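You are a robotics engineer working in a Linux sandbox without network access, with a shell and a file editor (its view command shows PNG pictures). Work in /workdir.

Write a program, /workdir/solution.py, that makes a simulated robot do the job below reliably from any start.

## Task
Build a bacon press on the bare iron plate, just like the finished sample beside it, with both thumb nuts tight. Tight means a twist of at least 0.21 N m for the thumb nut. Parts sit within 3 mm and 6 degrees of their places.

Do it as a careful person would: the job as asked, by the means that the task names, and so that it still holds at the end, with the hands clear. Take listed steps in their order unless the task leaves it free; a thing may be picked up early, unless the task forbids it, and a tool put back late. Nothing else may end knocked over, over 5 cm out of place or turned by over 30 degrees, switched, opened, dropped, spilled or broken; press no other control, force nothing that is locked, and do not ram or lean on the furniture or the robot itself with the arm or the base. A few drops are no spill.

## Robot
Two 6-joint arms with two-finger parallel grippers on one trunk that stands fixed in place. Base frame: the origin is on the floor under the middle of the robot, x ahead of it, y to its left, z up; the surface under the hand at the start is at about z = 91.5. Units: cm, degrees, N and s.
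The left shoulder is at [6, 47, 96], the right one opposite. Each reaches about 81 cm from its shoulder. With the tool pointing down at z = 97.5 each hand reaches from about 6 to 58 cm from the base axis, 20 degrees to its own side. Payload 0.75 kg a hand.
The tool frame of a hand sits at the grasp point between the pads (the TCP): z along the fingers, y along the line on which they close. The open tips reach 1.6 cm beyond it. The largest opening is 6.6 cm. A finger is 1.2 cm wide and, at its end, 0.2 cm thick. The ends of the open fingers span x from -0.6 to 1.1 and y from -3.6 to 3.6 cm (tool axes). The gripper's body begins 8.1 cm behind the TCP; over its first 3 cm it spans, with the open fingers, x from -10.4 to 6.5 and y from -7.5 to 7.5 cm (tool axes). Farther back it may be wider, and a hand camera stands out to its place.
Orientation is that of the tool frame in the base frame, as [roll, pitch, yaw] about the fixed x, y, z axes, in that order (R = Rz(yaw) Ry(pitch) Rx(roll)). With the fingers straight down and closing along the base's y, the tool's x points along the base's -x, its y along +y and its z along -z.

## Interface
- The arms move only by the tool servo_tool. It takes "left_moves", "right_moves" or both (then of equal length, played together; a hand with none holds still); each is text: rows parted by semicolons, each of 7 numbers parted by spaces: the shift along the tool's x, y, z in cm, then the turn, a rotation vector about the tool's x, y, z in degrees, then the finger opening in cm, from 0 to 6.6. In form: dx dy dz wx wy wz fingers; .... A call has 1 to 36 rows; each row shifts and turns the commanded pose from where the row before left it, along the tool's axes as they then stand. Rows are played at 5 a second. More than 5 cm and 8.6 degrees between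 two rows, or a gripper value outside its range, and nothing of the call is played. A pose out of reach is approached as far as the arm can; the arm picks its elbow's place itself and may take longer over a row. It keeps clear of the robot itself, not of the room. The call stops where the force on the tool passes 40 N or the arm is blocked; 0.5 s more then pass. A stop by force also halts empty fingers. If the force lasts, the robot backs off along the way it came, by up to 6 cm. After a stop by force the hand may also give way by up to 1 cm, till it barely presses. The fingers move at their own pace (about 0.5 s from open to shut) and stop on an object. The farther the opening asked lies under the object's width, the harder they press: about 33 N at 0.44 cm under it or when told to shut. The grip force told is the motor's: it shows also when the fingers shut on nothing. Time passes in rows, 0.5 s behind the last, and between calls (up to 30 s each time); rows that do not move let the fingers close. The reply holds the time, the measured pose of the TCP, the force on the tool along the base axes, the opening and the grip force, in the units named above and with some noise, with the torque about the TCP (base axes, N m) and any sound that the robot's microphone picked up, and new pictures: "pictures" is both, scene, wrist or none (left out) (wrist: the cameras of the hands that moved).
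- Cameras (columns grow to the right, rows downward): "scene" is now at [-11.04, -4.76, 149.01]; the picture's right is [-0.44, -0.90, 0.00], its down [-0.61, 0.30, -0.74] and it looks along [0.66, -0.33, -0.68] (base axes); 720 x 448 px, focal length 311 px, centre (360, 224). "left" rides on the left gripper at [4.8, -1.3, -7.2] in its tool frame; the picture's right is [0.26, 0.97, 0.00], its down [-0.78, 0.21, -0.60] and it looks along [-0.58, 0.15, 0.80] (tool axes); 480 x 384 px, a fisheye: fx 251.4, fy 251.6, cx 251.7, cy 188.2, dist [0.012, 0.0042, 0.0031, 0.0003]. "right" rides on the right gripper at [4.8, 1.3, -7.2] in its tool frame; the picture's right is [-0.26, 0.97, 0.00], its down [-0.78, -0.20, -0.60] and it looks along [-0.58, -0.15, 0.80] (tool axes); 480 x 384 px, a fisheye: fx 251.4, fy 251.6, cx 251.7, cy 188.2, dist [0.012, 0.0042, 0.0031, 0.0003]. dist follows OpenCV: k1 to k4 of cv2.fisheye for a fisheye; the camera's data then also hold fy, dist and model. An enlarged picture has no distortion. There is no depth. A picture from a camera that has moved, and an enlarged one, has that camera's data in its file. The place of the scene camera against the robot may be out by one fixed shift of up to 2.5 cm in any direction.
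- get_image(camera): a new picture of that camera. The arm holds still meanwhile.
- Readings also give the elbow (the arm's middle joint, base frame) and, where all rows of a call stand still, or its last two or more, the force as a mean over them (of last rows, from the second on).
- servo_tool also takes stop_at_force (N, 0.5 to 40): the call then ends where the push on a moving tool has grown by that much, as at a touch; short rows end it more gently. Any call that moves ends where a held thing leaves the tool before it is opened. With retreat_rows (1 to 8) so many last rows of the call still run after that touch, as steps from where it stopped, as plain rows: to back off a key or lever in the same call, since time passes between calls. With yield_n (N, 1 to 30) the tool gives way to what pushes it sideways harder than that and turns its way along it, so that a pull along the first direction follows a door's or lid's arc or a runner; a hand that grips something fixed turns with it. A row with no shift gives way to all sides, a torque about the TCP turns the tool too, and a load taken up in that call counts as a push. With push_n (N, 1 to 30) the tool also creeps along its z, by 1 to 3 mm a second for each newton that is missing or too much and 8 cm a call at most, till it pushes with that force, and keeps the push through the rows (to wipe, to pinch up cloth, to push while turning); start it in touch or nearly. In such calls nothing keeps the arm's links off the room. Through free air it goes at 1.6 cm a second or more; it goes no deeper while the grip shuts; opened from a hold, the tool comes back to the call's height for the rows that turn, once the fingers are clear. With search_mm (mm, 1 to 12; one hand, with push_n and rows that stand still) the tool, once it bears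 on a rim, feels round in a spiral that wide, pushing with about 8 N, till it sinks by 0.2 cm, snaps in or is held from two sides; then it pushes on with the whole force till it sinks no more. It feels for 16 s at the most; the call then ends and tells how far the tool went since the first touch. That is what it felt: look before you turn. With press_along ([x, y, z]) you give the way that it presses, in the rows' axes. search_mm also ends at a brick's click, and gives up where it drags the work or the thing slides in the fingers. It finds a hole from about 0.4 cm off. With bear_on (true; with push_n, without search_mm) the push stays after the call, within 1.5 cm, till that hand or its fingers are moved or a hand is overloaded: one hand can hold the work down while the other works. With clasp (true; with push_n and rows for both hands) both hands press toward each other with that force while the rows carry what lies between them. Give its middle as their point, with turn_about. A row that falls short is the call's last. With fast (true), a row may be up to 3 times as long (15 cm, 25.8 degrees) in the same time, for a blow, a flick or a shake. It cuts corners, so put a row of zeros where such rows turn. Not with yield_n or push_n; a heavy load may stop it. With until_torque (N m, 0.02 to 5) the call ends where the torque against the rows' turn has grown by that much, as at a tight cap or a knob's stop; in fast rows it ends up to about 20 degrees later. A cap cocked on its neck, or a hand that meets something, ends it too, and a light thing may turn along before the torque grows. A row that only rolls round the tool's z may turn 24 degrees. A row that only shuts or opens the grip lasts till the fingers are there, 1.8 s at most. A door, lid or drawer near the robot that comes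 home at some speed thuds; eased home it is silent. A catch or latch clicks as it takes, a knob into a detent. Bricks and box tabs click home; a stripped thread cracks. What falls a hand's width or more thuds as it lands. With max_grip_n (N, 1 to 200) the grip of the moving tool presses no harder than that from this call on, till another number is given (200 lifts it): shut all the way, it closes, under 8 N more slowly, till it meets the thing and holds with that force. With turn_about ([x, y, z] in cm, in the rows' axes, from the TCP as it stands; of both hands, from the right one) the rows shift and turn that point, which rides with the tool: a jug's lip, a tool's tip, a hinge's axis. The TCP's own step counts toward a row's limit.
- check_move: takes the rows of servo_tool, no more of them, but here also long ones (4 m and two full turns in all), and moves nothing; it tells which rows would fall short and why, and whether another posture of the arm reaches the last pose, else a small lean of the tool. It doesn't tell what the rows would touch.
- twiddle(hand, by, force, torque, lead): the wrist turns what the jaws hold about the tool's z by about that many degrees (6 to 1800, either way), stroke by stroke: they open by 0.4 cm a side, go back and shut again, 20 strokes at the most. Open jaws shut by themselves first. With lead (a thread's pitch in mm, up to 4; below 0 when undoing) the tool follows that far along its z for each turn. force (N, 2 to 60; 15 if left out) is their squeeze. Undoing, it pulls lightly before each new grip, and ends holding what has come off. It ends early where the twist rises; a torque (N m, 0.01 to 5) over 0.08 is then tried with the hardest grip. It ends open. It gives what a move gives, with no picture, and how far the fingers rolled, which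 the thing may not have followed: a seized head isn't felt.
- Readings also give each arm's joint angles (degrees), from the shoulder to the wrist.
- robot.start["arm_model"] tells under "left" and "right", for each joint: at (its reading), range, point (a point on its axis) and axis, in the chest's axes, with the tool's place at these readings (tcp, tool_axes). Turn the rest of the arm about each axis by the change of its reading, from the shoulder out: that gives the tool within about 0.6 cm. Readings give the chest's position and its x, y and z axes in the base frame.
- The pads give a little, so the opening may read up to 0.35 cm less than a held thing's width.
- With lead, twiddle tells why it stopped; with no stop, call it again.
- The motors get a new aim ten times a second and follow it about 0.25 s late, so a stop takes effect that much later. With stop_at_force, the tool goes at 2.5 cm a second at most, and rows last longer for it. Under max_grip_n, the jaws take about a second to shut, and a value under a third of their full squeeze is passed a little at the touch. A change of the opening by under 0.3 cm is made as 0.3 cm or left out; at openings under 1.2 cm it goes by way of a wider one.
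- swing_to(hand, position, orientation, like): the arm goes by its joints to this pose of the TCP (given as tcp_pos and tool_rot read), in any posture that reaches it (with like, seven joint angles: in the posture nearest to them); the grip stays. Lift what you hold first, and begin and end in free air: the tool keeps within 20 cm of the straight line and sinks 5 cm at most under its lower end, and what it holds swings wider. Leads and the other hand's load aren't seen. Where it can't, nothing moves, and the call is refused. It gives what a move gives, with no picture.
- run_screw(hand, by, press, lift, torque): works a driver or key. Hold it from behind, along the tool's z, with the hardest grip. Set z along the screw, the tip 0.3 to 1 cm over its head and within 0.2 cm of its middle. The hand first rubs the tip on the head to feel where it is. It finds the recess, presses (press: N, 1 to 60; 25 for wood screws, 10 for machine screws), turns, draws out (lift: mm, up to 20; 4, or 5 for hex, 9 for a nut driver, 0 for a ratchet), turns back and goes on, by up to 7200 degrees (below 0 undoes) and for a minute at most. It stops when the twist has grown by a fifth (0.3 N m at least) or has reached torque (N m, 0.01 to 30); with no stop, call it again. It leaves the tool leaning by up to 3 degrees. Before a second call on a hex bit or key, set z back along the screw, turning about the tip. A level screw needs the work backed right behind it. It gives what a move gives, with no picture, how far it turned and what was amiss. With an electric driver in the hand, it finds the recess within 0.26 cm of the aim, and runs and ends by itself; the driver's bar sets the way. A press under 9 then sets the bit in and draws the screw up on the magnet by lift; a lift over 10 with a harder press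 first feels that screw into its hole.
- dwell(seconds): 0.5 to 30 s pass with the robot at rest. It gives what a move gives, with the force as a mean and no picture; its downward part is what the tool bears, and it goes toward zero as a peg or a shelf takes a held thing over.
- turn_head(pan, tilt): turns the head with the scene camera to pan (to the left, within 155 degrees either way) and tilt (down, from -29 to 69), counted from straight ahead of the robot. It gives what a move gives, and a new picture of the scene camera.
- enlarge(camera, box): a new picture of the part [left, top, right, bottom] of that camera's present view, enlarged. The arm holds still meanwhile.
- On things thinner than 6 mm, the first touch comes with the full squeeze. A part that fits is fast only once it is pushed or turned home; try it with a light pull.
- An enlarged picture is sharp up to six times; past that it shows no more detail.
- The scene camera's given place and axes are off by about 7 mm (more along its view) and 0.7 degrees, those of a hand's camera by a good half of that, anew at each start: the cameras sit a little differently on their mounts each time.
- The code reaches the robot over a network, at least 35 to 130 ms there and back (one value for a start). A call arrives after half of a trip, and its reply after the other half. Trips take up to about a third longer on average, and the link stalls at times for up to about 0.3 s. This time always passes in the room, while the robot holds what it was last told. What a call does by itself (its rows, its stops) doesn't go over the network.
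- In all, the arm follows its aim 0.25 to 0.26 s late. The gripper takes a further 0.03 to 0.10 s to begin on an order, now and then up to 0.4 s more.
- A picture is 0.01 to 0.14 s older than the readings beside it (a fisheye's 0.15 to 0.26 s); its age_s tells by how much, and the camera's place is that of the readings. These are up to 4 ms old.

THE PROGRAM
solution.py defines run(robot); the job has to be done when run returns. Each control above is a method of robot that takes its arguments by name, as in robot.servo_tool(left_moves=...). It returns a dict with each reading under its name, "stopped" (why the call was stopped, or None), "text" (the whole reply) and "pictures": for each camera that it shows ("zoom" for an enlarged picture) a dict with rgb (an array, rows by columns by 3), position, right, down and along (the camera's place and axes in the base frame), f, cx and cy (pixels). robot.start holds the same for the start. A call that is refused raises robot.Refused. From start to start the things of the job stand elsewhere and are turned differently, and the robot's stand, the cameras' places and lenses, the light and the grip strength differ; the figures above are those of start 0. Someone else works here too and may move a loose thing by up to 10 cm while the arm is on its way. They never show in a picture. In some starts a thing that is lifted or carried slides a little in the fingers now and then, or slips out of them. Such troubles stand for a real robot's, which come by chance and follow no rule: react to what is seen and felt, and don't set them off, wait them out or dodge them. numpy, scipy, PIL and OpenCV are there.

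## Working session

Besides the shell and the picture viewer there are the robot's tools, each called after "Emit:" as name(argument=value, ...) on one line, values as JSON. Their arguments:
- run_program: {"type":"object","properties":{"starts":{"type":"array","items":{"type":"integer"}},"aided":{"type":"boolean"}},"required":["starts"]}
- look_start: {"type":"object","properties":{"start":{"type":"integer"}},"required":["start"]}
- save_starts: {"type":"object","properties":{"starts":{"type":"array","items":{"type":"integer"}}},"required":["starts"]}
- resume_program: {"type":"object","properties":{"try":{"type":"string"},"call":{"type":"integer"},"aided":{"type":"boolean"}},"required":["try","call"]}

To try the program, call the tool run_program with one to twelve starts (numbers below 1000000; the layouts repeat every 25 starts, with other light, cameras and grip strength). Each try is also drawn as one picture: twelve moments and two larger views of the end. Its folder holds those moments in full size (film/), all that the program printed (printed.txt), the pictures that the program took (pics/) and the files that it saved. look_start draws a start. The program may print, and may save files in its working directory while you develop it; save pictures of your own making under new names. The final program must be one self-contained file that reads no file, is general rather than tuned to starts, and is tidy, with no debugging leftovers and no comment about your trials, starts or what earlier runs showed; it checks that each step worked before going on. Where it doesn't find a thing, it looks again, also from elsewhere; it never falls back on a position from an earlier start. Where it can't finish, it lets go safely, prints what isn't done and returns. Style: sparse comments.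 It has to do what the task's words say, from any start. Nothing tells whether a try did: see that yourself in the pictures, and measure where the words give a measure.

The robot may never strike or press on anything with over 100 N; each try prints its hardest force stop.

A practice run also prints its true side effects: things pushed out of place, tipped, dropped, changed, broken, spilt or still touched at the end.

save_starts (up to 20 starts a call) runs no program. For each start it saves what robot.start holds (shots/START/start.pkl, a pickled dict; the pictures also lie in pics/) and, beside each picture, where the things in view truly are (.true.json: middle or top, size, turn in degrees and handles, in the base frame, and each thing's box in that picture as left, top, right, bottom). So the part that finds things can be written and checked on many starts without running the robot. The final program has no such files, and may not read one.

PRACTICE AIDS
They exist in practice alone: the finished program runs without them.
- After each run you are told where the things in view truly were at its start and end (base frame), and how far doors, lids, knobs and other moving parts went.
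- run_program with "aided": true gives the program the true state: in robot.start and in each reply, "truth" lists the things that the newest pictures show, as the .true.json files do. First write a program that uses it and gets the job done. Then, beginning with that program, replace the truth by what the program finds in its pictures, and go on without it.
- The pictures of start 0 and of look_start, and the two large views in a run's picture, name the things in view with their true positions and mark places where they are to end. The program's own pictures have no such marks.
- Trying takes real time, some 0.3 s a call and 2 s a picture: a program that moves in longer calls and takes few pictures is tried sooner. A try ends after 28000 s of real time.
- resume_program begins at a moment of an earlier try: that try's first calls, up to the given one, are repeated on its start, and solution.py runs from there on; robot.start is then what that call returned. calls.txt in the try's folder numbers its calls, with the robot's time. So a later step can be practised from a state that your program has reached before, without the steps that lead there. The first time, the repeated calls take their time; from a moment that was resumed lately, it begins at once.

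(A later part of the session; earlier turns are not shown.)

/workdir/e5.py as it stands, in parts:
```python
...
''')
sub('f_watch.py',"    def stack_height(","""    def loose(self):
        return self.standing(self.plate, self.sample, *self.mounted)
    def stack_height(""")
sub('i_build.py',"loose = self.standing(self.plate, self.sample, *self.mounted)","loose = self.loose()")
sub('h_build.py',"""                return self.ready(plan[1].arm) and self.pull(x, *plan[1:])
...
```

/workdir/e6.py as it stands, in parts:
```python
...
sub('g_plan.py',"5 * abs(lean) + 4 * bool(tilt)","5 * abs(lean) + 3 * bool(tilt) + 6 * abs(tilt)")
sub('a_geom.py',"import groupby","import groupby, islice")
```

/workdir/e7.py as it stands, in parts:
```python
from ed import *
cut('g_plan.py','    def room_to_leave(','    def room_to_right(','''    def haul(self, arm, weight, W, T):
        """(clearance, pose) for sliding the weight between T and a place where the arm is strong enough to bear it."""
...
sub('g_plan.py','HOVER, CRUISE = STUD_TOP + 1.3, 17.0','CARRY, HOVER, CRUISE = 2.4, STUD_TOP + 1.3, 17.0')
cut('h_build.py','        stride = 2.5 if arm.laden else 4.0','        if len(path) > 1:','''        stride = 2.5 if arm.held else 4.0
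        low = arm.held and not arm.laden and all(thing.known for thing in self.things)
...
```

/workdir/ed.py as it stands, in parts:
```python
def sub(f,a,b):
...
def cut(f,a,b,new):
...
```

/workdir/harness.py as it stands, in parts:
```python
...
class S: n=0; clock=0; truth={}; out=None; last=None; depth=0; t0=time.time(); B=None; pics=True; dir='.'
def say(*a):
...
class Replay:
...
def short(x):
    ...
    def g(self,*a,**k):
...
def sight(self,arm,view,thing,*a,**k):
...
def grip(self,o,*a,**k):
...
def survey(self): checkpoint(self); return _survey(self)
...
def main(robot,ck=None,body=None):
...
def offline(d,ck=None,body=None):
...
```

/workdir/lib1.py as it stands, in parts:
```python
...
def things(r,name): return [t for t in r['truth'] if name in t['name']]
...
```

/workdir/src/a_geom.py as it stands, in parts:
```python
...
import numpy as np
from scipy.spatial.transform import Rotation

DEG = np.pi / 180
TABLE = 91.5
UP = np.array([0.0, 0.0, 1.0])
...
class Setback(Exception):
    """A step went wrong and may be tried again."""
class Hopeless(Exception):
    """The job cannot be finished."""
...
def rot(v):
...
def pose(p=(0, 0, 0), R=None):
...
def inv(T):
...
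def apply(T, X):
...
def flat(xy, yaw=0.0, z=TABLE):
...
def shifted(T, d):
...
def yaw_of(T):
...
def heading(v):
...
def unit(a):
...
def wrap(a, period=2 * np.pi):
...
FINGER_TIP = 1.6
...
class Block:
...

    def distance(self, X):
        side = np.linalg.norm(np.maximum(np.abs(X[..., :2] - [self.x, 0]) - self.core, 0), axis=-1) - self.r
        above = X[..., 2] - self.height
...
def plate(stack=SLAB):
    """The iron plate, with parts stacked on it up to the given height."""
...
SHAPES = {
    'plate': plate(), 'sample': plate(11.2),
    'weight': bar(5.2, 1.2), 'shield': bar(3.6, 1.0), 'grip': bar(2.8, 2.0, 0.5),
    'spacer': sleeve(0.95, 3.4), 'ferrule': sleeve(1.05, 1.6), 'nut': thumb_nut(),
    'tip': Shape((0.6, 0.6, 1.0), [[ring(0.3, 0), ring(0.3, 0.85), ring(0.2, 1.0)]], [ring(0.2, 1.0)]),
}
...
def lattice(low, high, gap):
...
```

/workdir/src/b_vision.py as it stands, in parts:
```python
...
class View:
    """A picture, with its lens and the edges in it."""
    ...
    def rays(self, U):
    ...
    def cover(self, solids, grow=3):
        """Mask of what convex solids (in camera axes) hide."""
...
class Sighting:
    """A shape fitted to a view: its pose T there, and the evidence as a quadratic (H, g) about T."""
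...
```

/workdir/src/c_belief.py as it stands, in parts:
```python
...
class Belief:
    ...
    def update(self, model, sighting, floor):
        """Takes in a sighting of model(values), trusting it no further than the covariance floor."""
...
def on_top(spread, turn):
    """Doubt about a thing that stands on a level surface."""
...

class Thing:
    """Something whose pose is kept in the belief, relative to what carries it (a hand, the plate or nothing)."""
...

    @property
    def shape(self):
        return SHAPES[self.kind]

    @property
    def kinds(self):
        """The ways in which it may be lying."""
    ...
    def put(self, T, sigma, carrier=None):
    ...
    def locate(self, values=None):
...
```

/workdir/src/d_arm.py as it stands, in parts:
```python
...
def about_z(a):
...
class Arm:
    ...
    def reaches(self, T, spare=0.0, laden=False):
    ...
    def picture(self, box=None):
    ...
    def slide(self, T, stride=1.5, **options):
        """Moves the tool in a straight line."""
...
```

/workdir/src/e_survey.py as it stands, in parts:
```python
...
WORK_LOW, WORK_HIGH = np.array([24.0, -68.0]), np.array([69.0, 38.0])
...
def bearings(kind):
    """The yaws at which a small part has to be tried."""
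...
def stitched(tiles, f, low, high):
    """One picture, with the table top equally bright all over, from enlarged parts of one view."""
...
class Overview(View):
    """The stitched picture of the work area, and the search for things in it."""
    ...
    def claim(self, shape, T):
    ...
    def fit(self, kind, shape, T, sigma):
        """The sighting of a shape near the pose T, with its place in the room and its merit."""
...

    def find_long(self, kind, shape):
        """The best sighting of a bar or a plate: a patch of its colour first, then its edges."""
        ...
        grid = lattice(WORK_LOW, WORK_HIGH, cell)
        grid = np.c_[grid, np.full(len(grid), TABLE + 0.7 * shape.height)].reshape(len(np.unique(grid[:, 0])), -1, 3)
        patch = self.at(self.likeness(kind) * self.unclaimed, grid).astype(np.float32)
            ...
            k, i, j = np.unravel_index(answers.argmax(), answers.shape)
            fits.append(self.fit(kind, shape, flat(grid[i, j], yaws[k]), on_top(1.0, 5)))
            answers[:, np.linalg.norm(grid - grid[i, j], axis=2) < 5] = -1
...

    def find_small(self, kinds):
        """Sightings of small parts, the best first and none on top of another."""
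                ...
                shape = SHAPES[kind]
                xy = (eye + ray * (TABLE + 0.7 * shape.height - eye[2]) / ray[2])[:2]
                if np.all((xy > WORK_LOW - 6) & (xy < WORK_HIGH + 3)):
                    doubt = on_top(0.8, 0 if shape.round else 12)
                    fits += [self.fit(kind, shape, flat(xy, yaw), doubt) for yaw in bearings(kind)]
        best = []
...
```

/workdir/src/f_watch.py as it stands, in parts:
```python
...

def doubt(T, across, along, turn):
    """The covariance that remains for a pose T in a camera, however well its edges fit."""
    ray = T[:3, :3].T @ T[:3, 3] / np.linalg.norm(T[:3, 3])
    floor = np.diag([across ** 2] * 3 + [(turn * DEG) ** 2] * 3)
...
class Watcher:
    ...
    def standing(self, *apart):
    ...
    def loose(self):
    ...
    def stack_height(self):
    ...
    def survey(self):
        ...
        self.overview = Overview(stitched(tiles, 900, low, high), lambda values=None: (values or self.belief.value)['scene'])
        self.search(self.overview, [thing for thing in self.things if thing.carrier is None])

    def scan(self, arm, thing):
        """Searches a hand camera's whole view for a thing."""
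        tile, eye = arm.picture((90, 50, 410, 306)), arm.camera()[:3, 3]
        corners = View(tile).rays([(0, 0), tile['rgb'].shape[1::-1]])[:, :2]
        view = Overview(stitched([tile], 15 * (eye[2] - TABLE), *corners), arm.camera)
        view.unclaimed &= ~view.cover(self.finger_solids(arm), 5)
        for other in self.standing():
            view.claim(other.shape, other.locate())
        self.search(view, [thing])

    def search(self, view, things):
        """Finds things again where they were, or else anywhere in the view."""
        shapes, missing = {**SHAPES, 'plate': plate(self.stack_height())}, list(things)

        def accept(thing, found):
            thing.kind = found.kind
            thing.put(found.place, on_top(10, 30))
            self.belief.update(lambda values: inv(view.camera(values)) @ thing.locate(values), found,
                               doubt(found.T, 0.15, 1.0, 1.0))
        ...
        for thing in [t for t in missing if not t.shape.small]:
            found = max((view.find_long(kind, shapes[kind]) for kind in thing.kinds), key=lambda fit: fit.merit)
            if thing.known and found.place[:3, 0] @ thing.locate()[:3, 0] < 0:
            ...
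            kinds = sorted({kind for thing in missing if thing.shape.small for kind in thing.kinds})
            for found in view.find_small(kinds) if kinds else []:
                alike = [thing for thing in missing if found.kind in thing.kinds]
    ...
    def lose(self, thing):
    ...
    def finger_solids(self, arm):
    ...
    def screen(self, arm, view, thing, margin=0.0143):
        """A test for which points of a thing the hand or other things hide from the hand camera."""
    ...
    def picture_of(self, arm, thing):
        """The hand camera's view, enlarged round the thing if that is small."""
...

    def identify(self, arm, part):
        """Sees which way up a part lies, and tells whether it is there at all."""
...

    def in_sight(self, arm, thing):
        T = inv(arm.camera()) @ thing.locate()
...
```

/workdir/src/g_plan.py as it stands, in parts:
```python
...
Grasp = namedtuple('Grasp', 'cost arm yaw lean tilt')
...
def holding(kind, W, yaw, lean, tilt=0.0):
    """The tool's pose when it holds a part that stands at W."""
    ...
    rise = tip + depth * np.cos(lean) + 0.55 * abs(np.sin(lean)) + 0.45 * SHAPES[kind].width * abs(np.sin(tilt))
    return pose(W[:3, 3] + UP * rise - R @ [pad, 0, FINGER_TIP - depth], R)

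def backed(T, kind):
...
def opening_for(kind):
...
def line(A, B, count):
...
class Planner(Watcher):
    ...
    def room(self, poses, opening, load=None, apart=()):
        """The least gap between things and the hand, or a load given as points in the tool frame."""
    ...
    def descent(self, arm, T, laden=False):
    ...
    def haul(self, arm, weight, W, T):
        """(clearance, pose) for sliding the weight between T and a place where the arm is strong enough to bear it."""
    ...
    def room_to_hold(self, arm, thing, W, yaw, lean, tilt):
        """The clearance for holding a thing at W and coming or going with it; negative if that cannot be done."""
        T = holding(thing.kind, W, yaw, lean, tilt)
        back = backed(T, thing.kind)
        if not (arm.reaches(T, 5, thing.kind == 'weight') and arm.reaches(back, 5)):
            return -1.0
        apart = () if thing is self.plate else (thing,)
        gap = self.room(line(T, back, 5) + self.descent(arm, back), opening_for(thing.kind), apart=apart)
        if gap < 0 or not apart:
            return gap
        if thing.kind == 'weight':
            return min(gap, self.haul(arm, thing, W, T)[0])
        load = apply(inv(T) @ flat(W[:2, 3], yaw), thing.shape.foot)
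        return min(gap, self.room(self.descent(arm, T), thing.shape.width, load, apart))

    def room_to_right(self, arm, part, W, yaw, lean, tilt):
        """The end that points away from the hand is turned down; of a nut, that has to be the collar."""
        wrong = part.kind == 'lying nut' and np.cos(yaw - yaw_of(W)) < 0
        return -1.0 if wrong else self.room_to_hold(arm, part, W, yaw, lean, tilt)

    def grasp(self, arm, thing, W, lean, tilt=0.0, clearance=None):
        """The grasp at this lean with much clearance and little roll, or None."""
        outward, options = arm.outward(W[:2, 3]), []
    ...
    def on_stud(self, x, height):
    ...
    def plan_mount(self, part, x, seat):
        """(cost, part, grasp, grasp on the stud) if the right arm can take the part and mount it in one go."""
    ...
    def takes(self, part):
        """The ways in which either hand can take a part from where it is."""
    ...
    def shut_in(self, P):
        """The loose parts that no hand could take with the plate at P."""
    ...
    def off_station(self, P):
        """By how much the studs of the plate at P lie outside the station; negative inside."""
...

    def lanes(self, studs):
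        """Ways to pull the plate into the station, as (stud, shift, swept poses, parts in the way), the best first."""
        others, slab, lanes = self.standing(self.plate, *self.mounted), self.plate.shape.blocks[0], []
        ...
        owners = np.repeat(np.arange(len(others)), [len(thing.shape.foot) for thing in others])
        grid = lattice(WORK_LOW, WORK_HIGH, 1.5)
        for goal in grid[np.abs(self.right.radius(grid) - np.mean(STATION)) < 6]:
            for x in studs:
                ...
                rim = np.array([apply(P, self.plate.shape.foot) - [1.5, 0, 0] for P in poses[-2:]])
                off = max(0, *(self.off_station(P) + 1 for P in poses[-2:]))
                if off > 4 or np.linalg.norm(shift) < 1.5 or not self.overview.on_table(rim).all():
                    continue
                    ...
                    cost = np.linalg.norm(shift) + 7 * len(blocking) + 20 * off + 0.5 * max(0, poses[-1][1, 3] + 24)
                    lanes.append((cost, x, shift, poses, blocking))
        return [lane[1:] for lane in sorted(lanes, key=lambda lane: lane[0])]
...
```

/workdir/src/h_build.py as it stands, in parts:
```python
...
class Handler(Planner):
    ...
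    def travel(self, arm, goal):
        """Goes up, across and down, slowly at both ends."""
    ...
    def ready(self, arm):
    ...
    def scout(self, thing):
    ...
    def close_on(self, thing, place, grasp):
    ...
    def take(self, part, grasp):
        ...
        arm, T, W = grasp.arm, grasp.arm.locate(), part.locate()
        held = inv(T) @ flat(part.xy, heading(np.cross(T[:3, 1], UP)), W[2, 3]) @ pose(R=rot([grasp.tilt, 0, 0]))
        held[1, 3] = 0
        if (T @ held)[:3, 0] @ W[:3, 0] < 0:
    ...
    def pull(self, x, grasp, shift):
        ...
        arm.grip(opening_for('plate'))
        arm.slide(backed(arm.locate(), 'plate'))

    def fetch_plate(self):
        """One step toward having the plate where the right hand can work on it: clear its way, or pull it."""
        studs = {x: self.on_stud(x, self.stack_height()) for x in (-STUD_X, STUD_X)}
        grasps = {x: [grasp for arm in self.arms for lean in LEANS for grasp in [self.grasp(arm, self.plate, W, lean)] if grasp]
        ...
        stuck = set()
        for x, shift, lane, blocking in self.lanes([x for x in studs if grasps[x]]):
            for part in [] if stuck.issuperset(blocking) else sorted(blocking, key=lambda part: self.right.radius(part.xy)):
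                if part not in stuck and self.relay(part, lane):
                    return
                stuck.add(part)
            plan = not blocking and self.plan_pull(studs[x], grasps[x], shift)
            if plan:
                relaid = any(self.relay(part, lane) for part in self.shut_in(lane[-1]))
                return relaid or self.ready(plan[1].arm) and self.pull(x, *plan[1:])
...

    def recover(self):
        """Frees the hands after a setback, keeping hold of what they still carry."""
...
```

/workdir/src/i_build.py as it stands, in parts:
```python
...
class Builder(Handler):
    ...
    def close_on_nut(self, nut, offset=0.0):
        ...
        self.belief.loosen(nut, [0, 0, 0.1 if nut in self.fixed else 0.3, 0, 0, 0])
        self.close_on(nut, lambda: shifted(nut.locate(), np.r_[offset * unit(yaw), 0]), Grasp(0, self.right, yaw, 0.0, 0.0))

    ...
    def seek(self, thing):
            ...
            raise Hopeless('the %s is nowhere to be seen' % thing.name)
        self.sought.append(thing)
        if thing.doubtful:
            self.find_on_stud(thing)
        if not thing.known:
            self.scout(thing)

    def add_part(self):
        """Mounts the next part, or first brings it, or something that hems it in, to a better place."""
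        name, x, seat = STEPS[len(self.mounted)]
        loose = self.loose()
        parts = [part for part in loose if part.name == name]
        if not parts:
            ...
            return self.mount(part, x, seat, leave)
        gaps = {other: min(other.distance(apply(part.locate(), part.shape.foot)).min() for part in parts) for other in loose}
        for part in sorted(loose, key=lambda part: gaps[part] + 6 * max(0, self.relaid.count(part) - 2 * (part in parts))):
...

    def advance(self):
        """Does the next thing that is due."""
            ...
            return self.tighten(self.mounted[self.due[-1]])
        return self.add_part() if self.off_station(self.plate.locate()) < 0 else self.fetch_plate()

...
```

```bash
cd /workdir && cp -r src src_029 && cat ed.py && cat > e1.py <<'E'
from ed import *
sub('a_geom.py',"from scipy.spatial.transform import Rotation","from scipy.optimize import linprog\nfrom scipy.spatial.transform import Rotation")
sub('c_belief.py','''    def distance(self, X):
        X = apply(inv(self.locate()), X)''','''    @property
    def top(self):
        return self.locate()[2, 3] - TABLE + self.shape.height

    def distance(self, X):
        X = apply(inv(self.locate()), X)''')
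sub('c_belief.py','''class Thing:''','''def propped(W):
    """Whether a loose part at W lies or leans on something else than the table."""
    return W[2, 3] > TABLE + 0.25


class Thing:''')
# overview: search at a level
sub('e_survey.py','def find_long(self, kind, shape):','def find_long(self, kind, shape, level):')
sub('e_survey.py','np.full(len(grid), TABLE + 0.7 * shape.height)]','np.full(len(grid), level + 0.7 * shape.height)]')
sub('e_survey.py','flat(grid[i, j], yaws[k]), on_top','flat(grid[i, j], yaws[k], level), on_top')
sub('e_survey.py','def find_small(self, kinds):','def find_small(self, kinds, level):')
sub('e_survey.py','(TABLE + 0.7 * shape.height - eye[2])','(level + 0.7 * shape.height - eye[2])')
sub('e_survey.py','flat(xy, yaw), doubt)','flat(xy, yaw, level), doubt)')
sub('f_watch.py','''        self.search(self.overview, [thing for thing in self.things if thing.carrier is None])''',
'''        self.search(self.overview, [t for t in self.things if not (t.known and (t.carrier or propped(t.locate())))])''')
cut('f_watch.py','    def scan(self, arm, thing):','''        shapes, missing =''','''    def scan(self, arm, thing):
        """Searches a hand camera's whole view for a thing: on the table, then on the plate and the bars on it."""
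        tile, eye = arm.picture((90, 50, 410, 306)), arm.camera()[:3, 3]
        corners = View(tile).rays([(0, 0), tile['rgb'].shape[1::-1]])[:, :2]
        view = Overview(stitched([tile], 15 * (eye[2] - TABLE), *corners), arm.camera)
        free = view.unclaimed & ~view.cover(self.finger_solids(arm), 5)
        near = self.plate.known and thing.doubtful and np.linalg.norm(self.plate.xy - eye[:2]) < 20
        floors = [floor for floor in [self.plate] + self.mounted if near and not floor.shape.small]
        for k, level in enumerate([0] + [floor.top for floor in floors]):
            view.unclaimed = free.copy()
            for other in self.standing(*floors[:k]):
                view.claim(other.shape, other.locate())
            if not thing.known:
                self.search(view, [thing], TABLE + level)

    def search(self, view, things, level=TABLE):
        """Finds things again where they were, or else anywhere in the view."""
''')
sub('f_watch.py','view.find_long(kind, shapes[kind]) for kind in thing.kinds), key=lambda fit: fit.merit)','view.find_long(kind, shapes[kind], level) for kind in thing.kinds), key=lambda fit: fit.merit)')
sub('f_watch.py','view.find_small(kinds) if','view.find_small(kinds, level) if')
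cut('f_watch.py','    def identify(self, arm, part):','    def in_sight(','''    def restings(self, part, shape, yaw):
        """Poses in which a shape can rest at the part's place: on the table, or on ever higher things that lie there."""
        half, W = np.array([shape.length, shape.width, 0]) / 2, flat(part.xy, yaw)
        X = lattice(-half, half, 0.4)
        X = X[shape.blocks[0].distance(X) < 0.05]
        heights, poses = np.zeros(len(X)), [W]
        for other in sorted(self.standing(part), key=lambda other: other.top):
            under = other.shape.blocks[0].distance(apply(inv(other.locate()) @ W, X) * [1, 1, 0]) < 0.5
            if under.any():
                heights[under] = other.top
                z, a, b = linprog([1, 0, 0], -np.c_[np.ones(len(X)), X[:, :2]], -heights, bounds=(None, None)).x
                poses += [W @ pose(z * UP, rot([b, -a, 0]))] * int(np.hypot(a, b) < 0.7)
        return poses

    def identify(self, arm, part):
        """Sees which way up a part lies and on what, and tells whether it is there at all."""
        view, camera, fits = self.picture_of(arm, part), arm.camera(), []
        hidden = self.screen(arm, view, part)
        for kind in part.kinds:
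            shape = SHAPES[kind]
            for yaw in bearings(kind) if shape.small else [yaw_of(part.locate())]:
                for W in self.restings(part, shape, yaw):
                    T, sigma = inv(camera) @ W, on_top(0.8, 0 if shape.round else 12) + ASKEW * propped(W)
                    found = Sighting(view, shape, T, np.diag(sigma ** 2) + doubt(T, 0.1, 0.3, 1.0), hidden)
                    place = camera @ found.T
                    place = place if propped(W) else flat(place[:2, 3], yaw_of(place))
                    gap = min(other.distance(apply(place, shape.foot)).min() for other in self.standing(part))
                    merit = found.score * min(1.0, found.seen / 0.5) + 0.3 * min(0, gap + 0.4) - 0.04 * propped(W)
                    fits.append((merit, kind, place))
        _, part.kind, W = max(fits, key=lambda fit: fit[0])
        part.put(W, on_top(0.5, 4) + ASKEW * propped(W))
        return self.sight(arm, view, part)

''')
sub('f_watch.py','''

def doubt(T,''','''ASKEW = np.array([0, 0, 0.25, 4 * DEG, 4 * DEG, 0])  # more doubt about a propped part


def doubt(T,''')
sub('g_plan.py','''    return pose(W[:3, 3] + UP * rise - R @ [pad, 0, FINGER_TIP - depth], R)''',
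'''    return pose(W[:3, 3], rot(np.cross(UP, W[:3, 2]))) @ pose(UP * rise - R @ [pad, 0, FINGER_TIP - depth], R)''')
cut('g_plan.py','''        T = holding(thing.kind, W, yaw, lean, tilt)
        back =''','    def room_to_right(','''        apart = () if thing is self.plate else (thing,)
        slack = 0.8 if apart and propped(W) else 0.0
        W = shifted(W, slack * UP)
        T = holding(thing.kind, W, yaw, lean, tilt)
        back = backed(T, thing.kind)
        if not (arm.reaches(T, 5, thing.kind == 'weight') and arm.reaches(back, 5)):
            return -1.0
        gap = self.room(line(T, back, 5) + self.descent(arm, back), opening_for(thing.kind), apart=apart)
        if gap < 0 or not apart:
            return gap
        if thing.kind == 'weight':
            return min(gap, slack + self.haul(arm, thing, W, T)[0])
        load = apply(inv(T) @ W, thing.shape.foot)
        return min(gap, slack + self.room(self.descent(arm, T), thing.shape.width, load, apart))

''')
sub('g_plan.py','''    def lanes(self, studs):
        """Ways to pull the plate into the station, as (stud, shift, swept poses, parts in the way), the best first."""''',
'''    def lanes(self, studs, shunned):
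        """Ways to pull the plate into the station and away from the shunned parts, the best first.

        Each is (stud, shift, swept poses, parts in the way)."""''')
sub('g_plan.py','''        grid = lattice(WORK_LOW, WORK_HIGH, 1.5)
''','''        grid, avoided = lattice(WORK_LOW, WORK_HIGH, 1.5), np.array([others[i] in shunned for i in owners])
''')
sub('g_plan.py','''                    lanes.append((cost, x, shift, poses, blocking))''','''                    cost += 5 * (7 - gaps[-2:, avoided].min(initial=7))
                    lanes.append((cost, x, shift, poses, blocking))''')
sub('h_build.py','''        held = inv(T) @ flat(part.xy, heading(np.cross(T[:3, 1], UP)), W[2, 3]) @ pose(R=rot([grasp.tilt, 0, 0]))
''','''        along = np.cross(T[:3, 1], W[:3, 2]) / np.linalg.norm(np.cross(T[:3, 1], W[:3, 2]))
        held = inv(T) @ pose(W[:3, 3], np.c_[along, T[:3, 1], np.cross(along, T[:3, 1])])
''')
sub('h_build.py','''        arm.slide(backed(arm.locate(), 'plate'))
''','''        for part in self.loose():
            if propped(part.locate()):
                self.lose(part)
        arm.slide(backed(arm.locate(), 'plate'))
''')
cut('h_build.py','    def fetch_plate(self):','        studs = {','''    def shift_plate(self, shunned=()):
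        """One step toward having the plate where the right hand can work on it: clears its way, or pulls it.

        Returns whether there was a way."""
''')
sub('h_build.py','if grasps[x]]):','if grasps[x]], shunned):')
sub('h_build.py','''self.relay(part, lane):
                    return
''','''self.relay(part, lane):
                    return True
''')
cut('h_build.py','''                relaid = any(''','    def recover(','''                if not any(self.relay(part, lane) for part in self.shut_in(lane[-1])) and self.ready(plan[1].arm):
                    self.pull(x, *plan[1:])
                return True
        return False

''')
sub('i_build.py','''        self.close_on(nut, lambda: shifted(nut.locate(), np.r_[offset * unit(yaw), 0]), Grasp(0, self.right, yaw, 0.0, 0.0))''',
'''        self.close_on(nut, lambda: flat(nut.xy + offset * unit(yaw), z=nut.locate()[2, 3]), Grasp(0, self.right, yaw, 0, 0))''')
cut('i_build.py','''        self.sought.append(thing)''','    def add_part(','''        if thing.doubtful:
            self.find_on_stud(thing)
        if not thing.known:
            self.scout(thing)
        if not thing.known:
            self.sought.append(thing)

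''')
cut('i_build.py','''        gaps = {other:''','    def advance(','''        self.make_way(parts)

    def make_way(self, parts):
        """Moves one of the parts, or else the nearest thing that may be in the way."""
        feet = np.vstack([apply(part.locate(), part.shape.foot) for part in parts])
        ranks = {other: max(0, other.distance(feet).min()) + 6 * self.relaid.count(other)
                 for other in self.loose() + [self.plate] * (self.stack_height() < 8)}
        ranks.update({part: 6 * max(0, self.relaid.count(part) - 2) - 1 for part in parts})
        for thing in sorted((thing for thing in ranks if ranks[thing] < 24), key=ranks.get):
            if self.shift_plate(parts) if thing is self.plate else self.relay(thing):
                return self.relaid.append(thing)
        raise Setback('no %s can be reached' % parts[0].name)

''')
sub('i_build.py','''        loose = self.loose()
        parts = [part for part in loose if part.name == name]''','''        parts = [part for part in self.loose() if part.name == name]''')
sub('i_build.py','''        return self.add_part() if self.off_station(self.plate.locate()) < 0 else self.fetch_plate()''',
'''        if self.off_station(self.plate.locate()) < 0:
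            return self.add_part()
        if not self.shift_plate():
            raise Setback('there is no way to bring the plate within reach')''')
E
python3 e1.py && sed -i 's/fetch_plate/shift_plate/' harness.py && grep -n "fetch_plate" *.py | head; cat t18.py; cat mc.sh
```

```text
def sub(f,a,b):
    f='/workdir/src/'+f; s=open(f).read(); assert s.count(a)==1,(f,a,s.count(a)); open(f,'w').write(s.replace(a,b))
def cut(f,a,b,new):
    f='/workdir/src/'+f; s=open(f).read(); i=s.index(a); j=s.index(b,i+1) if b else len(s); open(f,'w').write(s[:i]+new+s[j:])
e1.py:125:cut('h_build.py','    def fetch_plate(self):','        studs = {','''    def shift_plate(self, shunned=()):
e1.py:168:sub('i_build.py','''        return self.add_part() if self.off_station(self.plate.locate()) < 0 else self.fetch_plate()''',
# Monte Carlo of the planner: estimate bias and things moved by someone else
from t3 import *
import harness, random
N=int(os.environ.get('N',9))
def we(B,g,W):
    T=holding('weight',W,*g[2:]); return '(e%d,d%.0f)'%(g.arm.joints_for(T)[2]/DEG,np.linalg.norm((T-B.haul(g.arm,B.things[2],W,T)[1])[:3,3]))
def simulate(k,seed,verbose=False):
    rng=np.random.default_rng(seed*100+k); B=world(k); acts=[]; t0=time.time(); S.out=open('/dev/null','w')
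    bias=rng.normal(0,0.9,2)*bool(seed); B.overview.edge+=1.6+bias[0]
    for t in B.things:
        if t.known: t.put(shifted(t.locate(),np.r_[bias,0]),on_top(1,1))
    B.sought=[B.sample]
    for a in B.arms: a.calibrated=True
    moves=[1] if seed else []
    def take(part,g):
        if moves and rng.random()<(0.5 if part.name=='weight' else 0.15):
            moves.pop()
            for _ in range(200):
                W=flat(part.xy+rng.uniform(5,10)*unit(rng.uniform(0,7)),yaw_of(part.locate())); X=apply(W,part.shape.foot)
                if min(o.distance(X).min() for o in B.standing(part))>1.5 and B.overview.on_table(X-[2,0,0]).all() and X[:,0].max()<66:
                    part.put(W,on_top(1,1)); acts.append('MOVED:%s>%d,%d'%(part.kind[:2],*part.xy)); raise Setback('moved')
        g.arm.held=part; part.carrier=None; g.arm.origin=(part.locate(),g); acts.append('%s:%s%d%s'%(g.arm.side[0],part.kind[:2],round(g.lean/DEG),'t'*bool(g.tilt)))
        if part.kind=='weight': acts[-1]+=we(B,g,part.locate())
    def low(part,g,goal):
        if part.kind=='weight' or not os.environ.get('LOW'): return
        arm=g.arm; W,take=arm.origin; T=holding(part.kind,W,*take[2:]); q=arm.q; arm.q=arm.joints_for(shifted(T,CARRY*UP)); part.put(inv(T)@W,IN_HAND,arm); w=arm.width; arm.width=part.shape.width
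        t=time.process_time(); way=B.low_way(arm,goal); t=time.process_time()-t; path=[arm.q]+way+[arm.joints_for(goal)]
        fine=[arm.locate(q=a+(b-a)*s) for a,b in zip(path,path[1:]) for s in (0.25,0.5,0.75,1)]
        load=apply(B.belief.value[part],part.shape.foot); Q=np.array(way)
        out=np.maximum(arm.limits[:,0]-Q,Q-arm.limits[:,1]).max(0)/DEG
        z=np.array([apply(P,load)[:,2].min()-TABLE for P in fine])
        print('LOW',k,part.kind,len(way),'room %.1f'%B.room(fine[4:-4] or fine,arm.width,load),'over %.0f j%d'%(out.max(),out.argmax()),'z min %.1f mean %.1f'%(z.min(),z.mean()),'%.1fs'%t,file=sys.stderr)
        arm.q=q; arm.width=w; part.put(W,on_top(1,1))
    def put_down(W,g,righting=False):
        low(g.arm.held,g,g.arm.raised(holding(g.arm.held.kind,W,*g[2:]),5.0))
        arm=g.arm; part=arm.held; part.put(flat(W[:2,3],g.yaw),on_top(1,1)); arm.held=None; acts[-1]+='>%d,%d'%tuple(W[:2,3])
        if part.kind=='weight': acts[-1]+=we(B,g,W)
    def mount(part,x,seat,g):
        low(part,g,holding(part.kind,B.on_stud(x,HOVER),*g[2:]))
        if part.kind=='weight': acts[-1]+='(m%d)'%(g.arm.joints_for(holding('weight',B.on_stud(0,HOVER),*g[2:]))[2]/DEG)
        B.right.held=None; part.put(pose((x,0,seat)),IN_HAND,B.plate); B.mounted.append(part); B.fixed+=[part]*(part.kind=='nut'); acts[-1]+='!'
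    def pull(x,g,shift):
        arm,lean=g.arm,g.lean; P=B.sweep(x,shift)[-1-(rng.random()<.5)]; B.plate.put(P,on_top(1,1)); acts.append('%s:PULL%d>%d,%d'%(arm.side[0],round(lean/DEG),*B.plate.xy))
    B.take,B.put_down,B.mount,B.pull=take,put_down,mount,pull
    while len(B.mounted)<N and len(acts)<N*2+14:
        try: B.advance()
        except Setback as e:
            if str(e)!='moved': acts.append('SETBACK %s'%e); break
    print('OK  ' if len(B.mounted)==N else 'FAIL',k,seed,len(acts),'%.0fs'%(time.time()-t0),' '.join(acts),flush=True)
    return B
if __name__=='__main__':
    for seed in map(int,sys.argv[1].split(',')):
        for k in map(int,sys.argv[2:] or range(25)): simulate(k,seed)
export OMP_NUM_THREADS=1 OPENBLAS_NUM_THREADS=1
(timeout 570 python3 t18.py $1 $3 > mc0.txt &  timeout 570 python3 t18.py $2 $3 > mc1.txt; wait); cat mc0.txt mc1.txt | python3 -c "
import sys
for l in sys.stdin:
    w=l.split(); i=min([i for i,x in enumerate(w) if 'we' in x] or [4]); print(*w[:5],*w[i:][:7], l[l.index('SETBACK'):].strip() if 'SETBACK' in l else '')"
```

```bash
cd /workdir && sed -i 's/if ranks\[thing\] < 24/if ranks[thing] < 18/' src/i_build.py && cat > drops.py <<'E'
# practice only: lets parts fall near the plate on purpose, to exercise the recovery
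from harness import *
def saboteur(robot,todo,until):
    rng=np.random.default_rng(int(robot.start['pictures']['scene']['rgb'].sum())+len(todo)); todo=list(todo); thread=Builder.thread
    def bad(self,part,x,yaw):
        if part.name not in todo: return thread(self,part,x,yaw)
        todo.remove(part.name); arm=self.right
        for _ in range(50):
            off=np.r_[rng.uniform(-3,3),rng.choice([-1,1])*rng.uniform(0.5,5.5),0]*(0.6 if part.shape.small else 1); turn=rng.choice([0,0,1])*rng.uniform(-60,60)*DEG
            T=self.setting(part,self.on_stud(x,HOVER)@pose(off,about_z(turn)),yaw)
            if arm.reaches(T,3,arm.laden): break
        self.travel(arm,T); arm.grip(min(6.6,arm.width+0.8)); arm.grip(0.0)
        r=self.robot.get_image(camera='right'); cv2.imwrite('drop%04d.jpg'%S.n,r['pictures']['right']['rgb'][...,::-1])
        P=inv(self.plate.locate()); c=[t for t in S.truth if part.name in t['name']]
        say('DROP',part.name,off,int(turn/DEG),[(apply(P,t['centre']).round(1).tolist(),t['tilt'],int(wrap(t['yaw']*DEG-yaw_of(self.plate.locate()),np.pi)/DEG)) for t in c])
        raise Setback('dropped')
    Builder.thread=bad
    advance=Builder.advance
    def adv(self):
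        if len(self.mounted)>=until: raise Hopeless('experiment over')
        return advance(self)
    Builder.advance=adv
E
cat > solution.py <<'E'
import sys; sys.path.insert(0,'/workdir')
from drops import *
def run(robot):
    saboteur(robot,['weight']*3,1); main(robot)
E
cat > t27.py <<'E'
from harness import *
def body(B):
    B.survey(); B.advance(); B.survey()
    w=B.things[2]; say(w.locate()[:3,3], [g[2:] for g in B.takes(w)])
    say(short(B.plan_mount(w,0,1.2)))
    B.pull=lambda *a: say('PULL',short(a)); B.relay=lambda p,l=(): say('relay',short(p)) 
    t=time.time(); say(B.shift_plate([w]), time.time()-t)
offline('runs/029_start16',244,lambda B:(setattr(B,'troubled',False),body(B)))
E
python3 t27.py 2>&1 | cut -c1-220 | tail -22
```

```text
 248   0.0 survey 2.0s real 2 plate[ 43.7 -30.3] sample[63.  22.6] weight[ 51.2 -33.9] spacer[41.3  7.8] spacer[ 47.6 -59.8] shield[38.3 27.8] ferrule[41.3 15.4] ferrule[ 53.9 -58. ] grip[ 43.8 -51.7] nut[47.3 15. ] nut[
 248   0.0   offsets [-0.42  0.48 -0.88 -0.27  1.25  1.43] [ 0.92  1.28 -1.63  1.21  1.21  2.96] scene [ 0.32  2.76 -1.54] plate true [ 43.2 -29.9  96.9] err [ 0.45 -0.44  0.05] yaw -0.5 tilt 0/0.0
 248   0.0 examine weight[ 51.2 -33.9]
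 249 380.0  go r 9 [ 38.7  -37.55 108.31] miss [-0.05 -0.02 -0.19] [-0.1  0.   0.3  0.2 -0.1  0.3] F [-3. -2.  1.] w 6.6
 250 380.0  see plate OK 0.76 0.65 sd [0.32 0.44 0.18] d [-0.06  0.11 -0.07] [ 0.1  0.1 -0.1] true [ 43.2 -29.9  96.9] err [ 0.4  -0.43  0.05] yaw -0.6 tilt 0/0.0
 250 380.0  see grip OK 0.87 0.82 sd [0.39 0.35 0.14] d [-0.05 -0.03 -0.05] [ 0.   0.  -0.5] true [ 43.6 -51.2  92.5] err [ 0.15 -0.55 -0.  ] yaw -1.0 tilt 0/0.0
 250 380.0  see spacer OK 0.71 1.00 sd [0.43 0.33 0.14] d [-0.08  0.06 -0.02] [0. 0. 0.] true [ 47.4 -59.2  93.2] err [ 0.13 -0.54 -0.  ] tilt 0/0.0
 251 380.0  see weight OK 0.70 1.00 sd [0.79 0.8  0.4 ] d [-0.  0.  0.] [-0.  0. -0.] true [ 50.2 -33.3  92.8] err [ 0.47 -0.52  0.08] yaw -0.6 tilt 171/8.8
 251 380.0  IDENT weight {'weight': '0.70/1.00'} true [ 50.2 -33.3  92.8] err [ 0.47 -0.52  0.08] yaw -0.6 tilt 171/8.8
replay diverged at 252: enlarge
```

```bash
cd /workdir && sed -i 's/B.survey(); B.advance(); B.survey()/B.survey(); B.advance()/' t27.py && python3 t27.py 2>&1 | cut -c1-220 | tail -5; export OMP_NUM_THREADS=1; timeout 400 python3 t18.py 1 0 3 5 7 16 2>&1 | cut -c1-200
```

```text
 251 380.0 plan_mount weight[ 50.6 -33.8] -> (3.08,weight[ 50.6 -33.8],(0.96,right,0.84,0.00,-0.00),(2.12,right,1.14,0.00,-0.00)) 0.1s
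 251 380.0 (3.08,weight[ 50.6 -33.8],(0.96,right,0.84,0.00,-0.00),(2.12,right,1.14,0.00,-0.00))
 251 380.0 shift_plate (weight[ 50.6 -33.8])
 251 380.0  PULL (4.75,(1.80,right,0.49,0.00,0.00),[0.9 1.3 0. ])
 251 380.0 True 1.1089701652526855
OK   0 1 14 11s r:sp0>42,-44 MOVED:gr>50,-26 r:nu0>46,-38 r:PULL0>40,-21 r:we30t(e47,d8)>54,-52(e102,d0) r:we0(e74,d0)(m72)! r:sp0! r:sp0! r:sh15! r:fe0! r:fe0! r:gr0! r:nu0! r:nu0!
OK   3 1 19 12s r:fe0>48,-46 r:sp0>42,-50 r:gr0>54,-50 r:PULL15>47,-23 r:PULL0>42,-29 r:we45t(e59,d10)>40,-60(e139,d0) r:we0(e107,d0)(m79)! r:sp0! r:sp30>54,-40 r:sp0! r:sh45>42,-56 r:sh0! r:fe0! MOVE
OK   5 1 18 17s MOVED:fe>36,-29 r:gr0>52,-42 r:sp0>52,-50 r:PULL15>44,-19 r:PULL0>44,-25 l:we30(e66,d0)>44,-4(e46,d10) r:we-15(e57,d3)(m61)! r:sp0! r:sp0! l:sh30>42,-6 r:sh0! r:fe0! r:fe45>54,-50 r:fe
OK   7 1 19 15s r:fe0>42,-40 r:sp0>50,-36 r:gr0>54,-42 MOVED:nu>43,-9 r:nu0>42,-48 r:PULL30>45,-15 r:PULL0>41,-25 l:we30(e101,d0)>44,-4(e46,d8) r:we-15(e57,d3)(m58)! r:sp0! r:sp0! l:sh30>38,-8 r:sh0! 
OK   16 1 20 24s r:gr0>42,-40 r:fe30>54,-38 l:PULL45>47,-8 r:PULL15>38,-22 l:we0(e81,d0)>34,12(e85,d0) r:we30(e43,d8)>42,-50(e132,d0) r:we0(e107,d0)(m77)! r:sp30>48,-32 r:sp0! r:sp30>50,-32 r:sp0! l:s
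```

```bash
cd /workdir && cat > e2.py <<'E'
from ed import *
sub('g_plan.py','''for P in poses[-2:]))
                if off''','''for P in poses[-2:])) * (0.1 if shunned else 1)
                if off''')
sub('g_plan.py','gaps[-2:, avoided].min(initial=7))','gaps[-2:, avoided].min(1, initial=7).mean())')
E
python3 e2.py; cat >> t27.py <<'E'
B=S.B; w=B.things[2]
for x,shift,poses,blocking in B.lanes([-4.75,4.75],[w])[:6]:
    print(x,shift,[short(b) for b in blocking],[round(B.plate.shape.blocks[0].distance(apply(inv(P)@w.locate(),w.shape.foot)).min(),1) for P in poses[-2:]],[round(B.off_station(P),1) for P in poses[-2:]])
E
python3 t27.py 2>&1 | cut -c1-220 | tail -9
```

```text
 251 380.0 shift_plate (weight[ 50.6 -33.8])
 251 380.0  PULL (-4.75,(1.80,right,0.33,0.00,0.00),[0.35 6.96 0.  ])
 251 380.0 True 1.0780189037322998
-4.75 [0.35 6.96 0.  ] [] [np.float64(2.6), np.float64(3.1)] [np.float64(1.3), np.float64(2.3)]
-4.75 [0.35 8.45 0.  ] [] [np.float64(3.5), np.float64(3.6)] [np.float64(2.1), np.float64(3.3)]
-4.75 [ 0.35 12.93  0.  ] [] [np.float64(6.5), np.float64(5.0)] [np.float64(4.9), np.float64(5.9)]
-4.75 [0.35 9.94 0.  ] [] [np.float64(4.5), np.float64(4.0)] [np.float64(3.0), np.float64(4.3)]
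-4.75 [ 0.35 11.43  0.  ] [] [np.float64(5.6), np.float64(4.5)] [np.float64(4.0), np.float64(5.2)]
-4.75 [ 0.35 14.42  0.  ] [] [np.float64(7.5), np.float64(5.4)] [np.float64(5.9), np.float64(6.5)]
```

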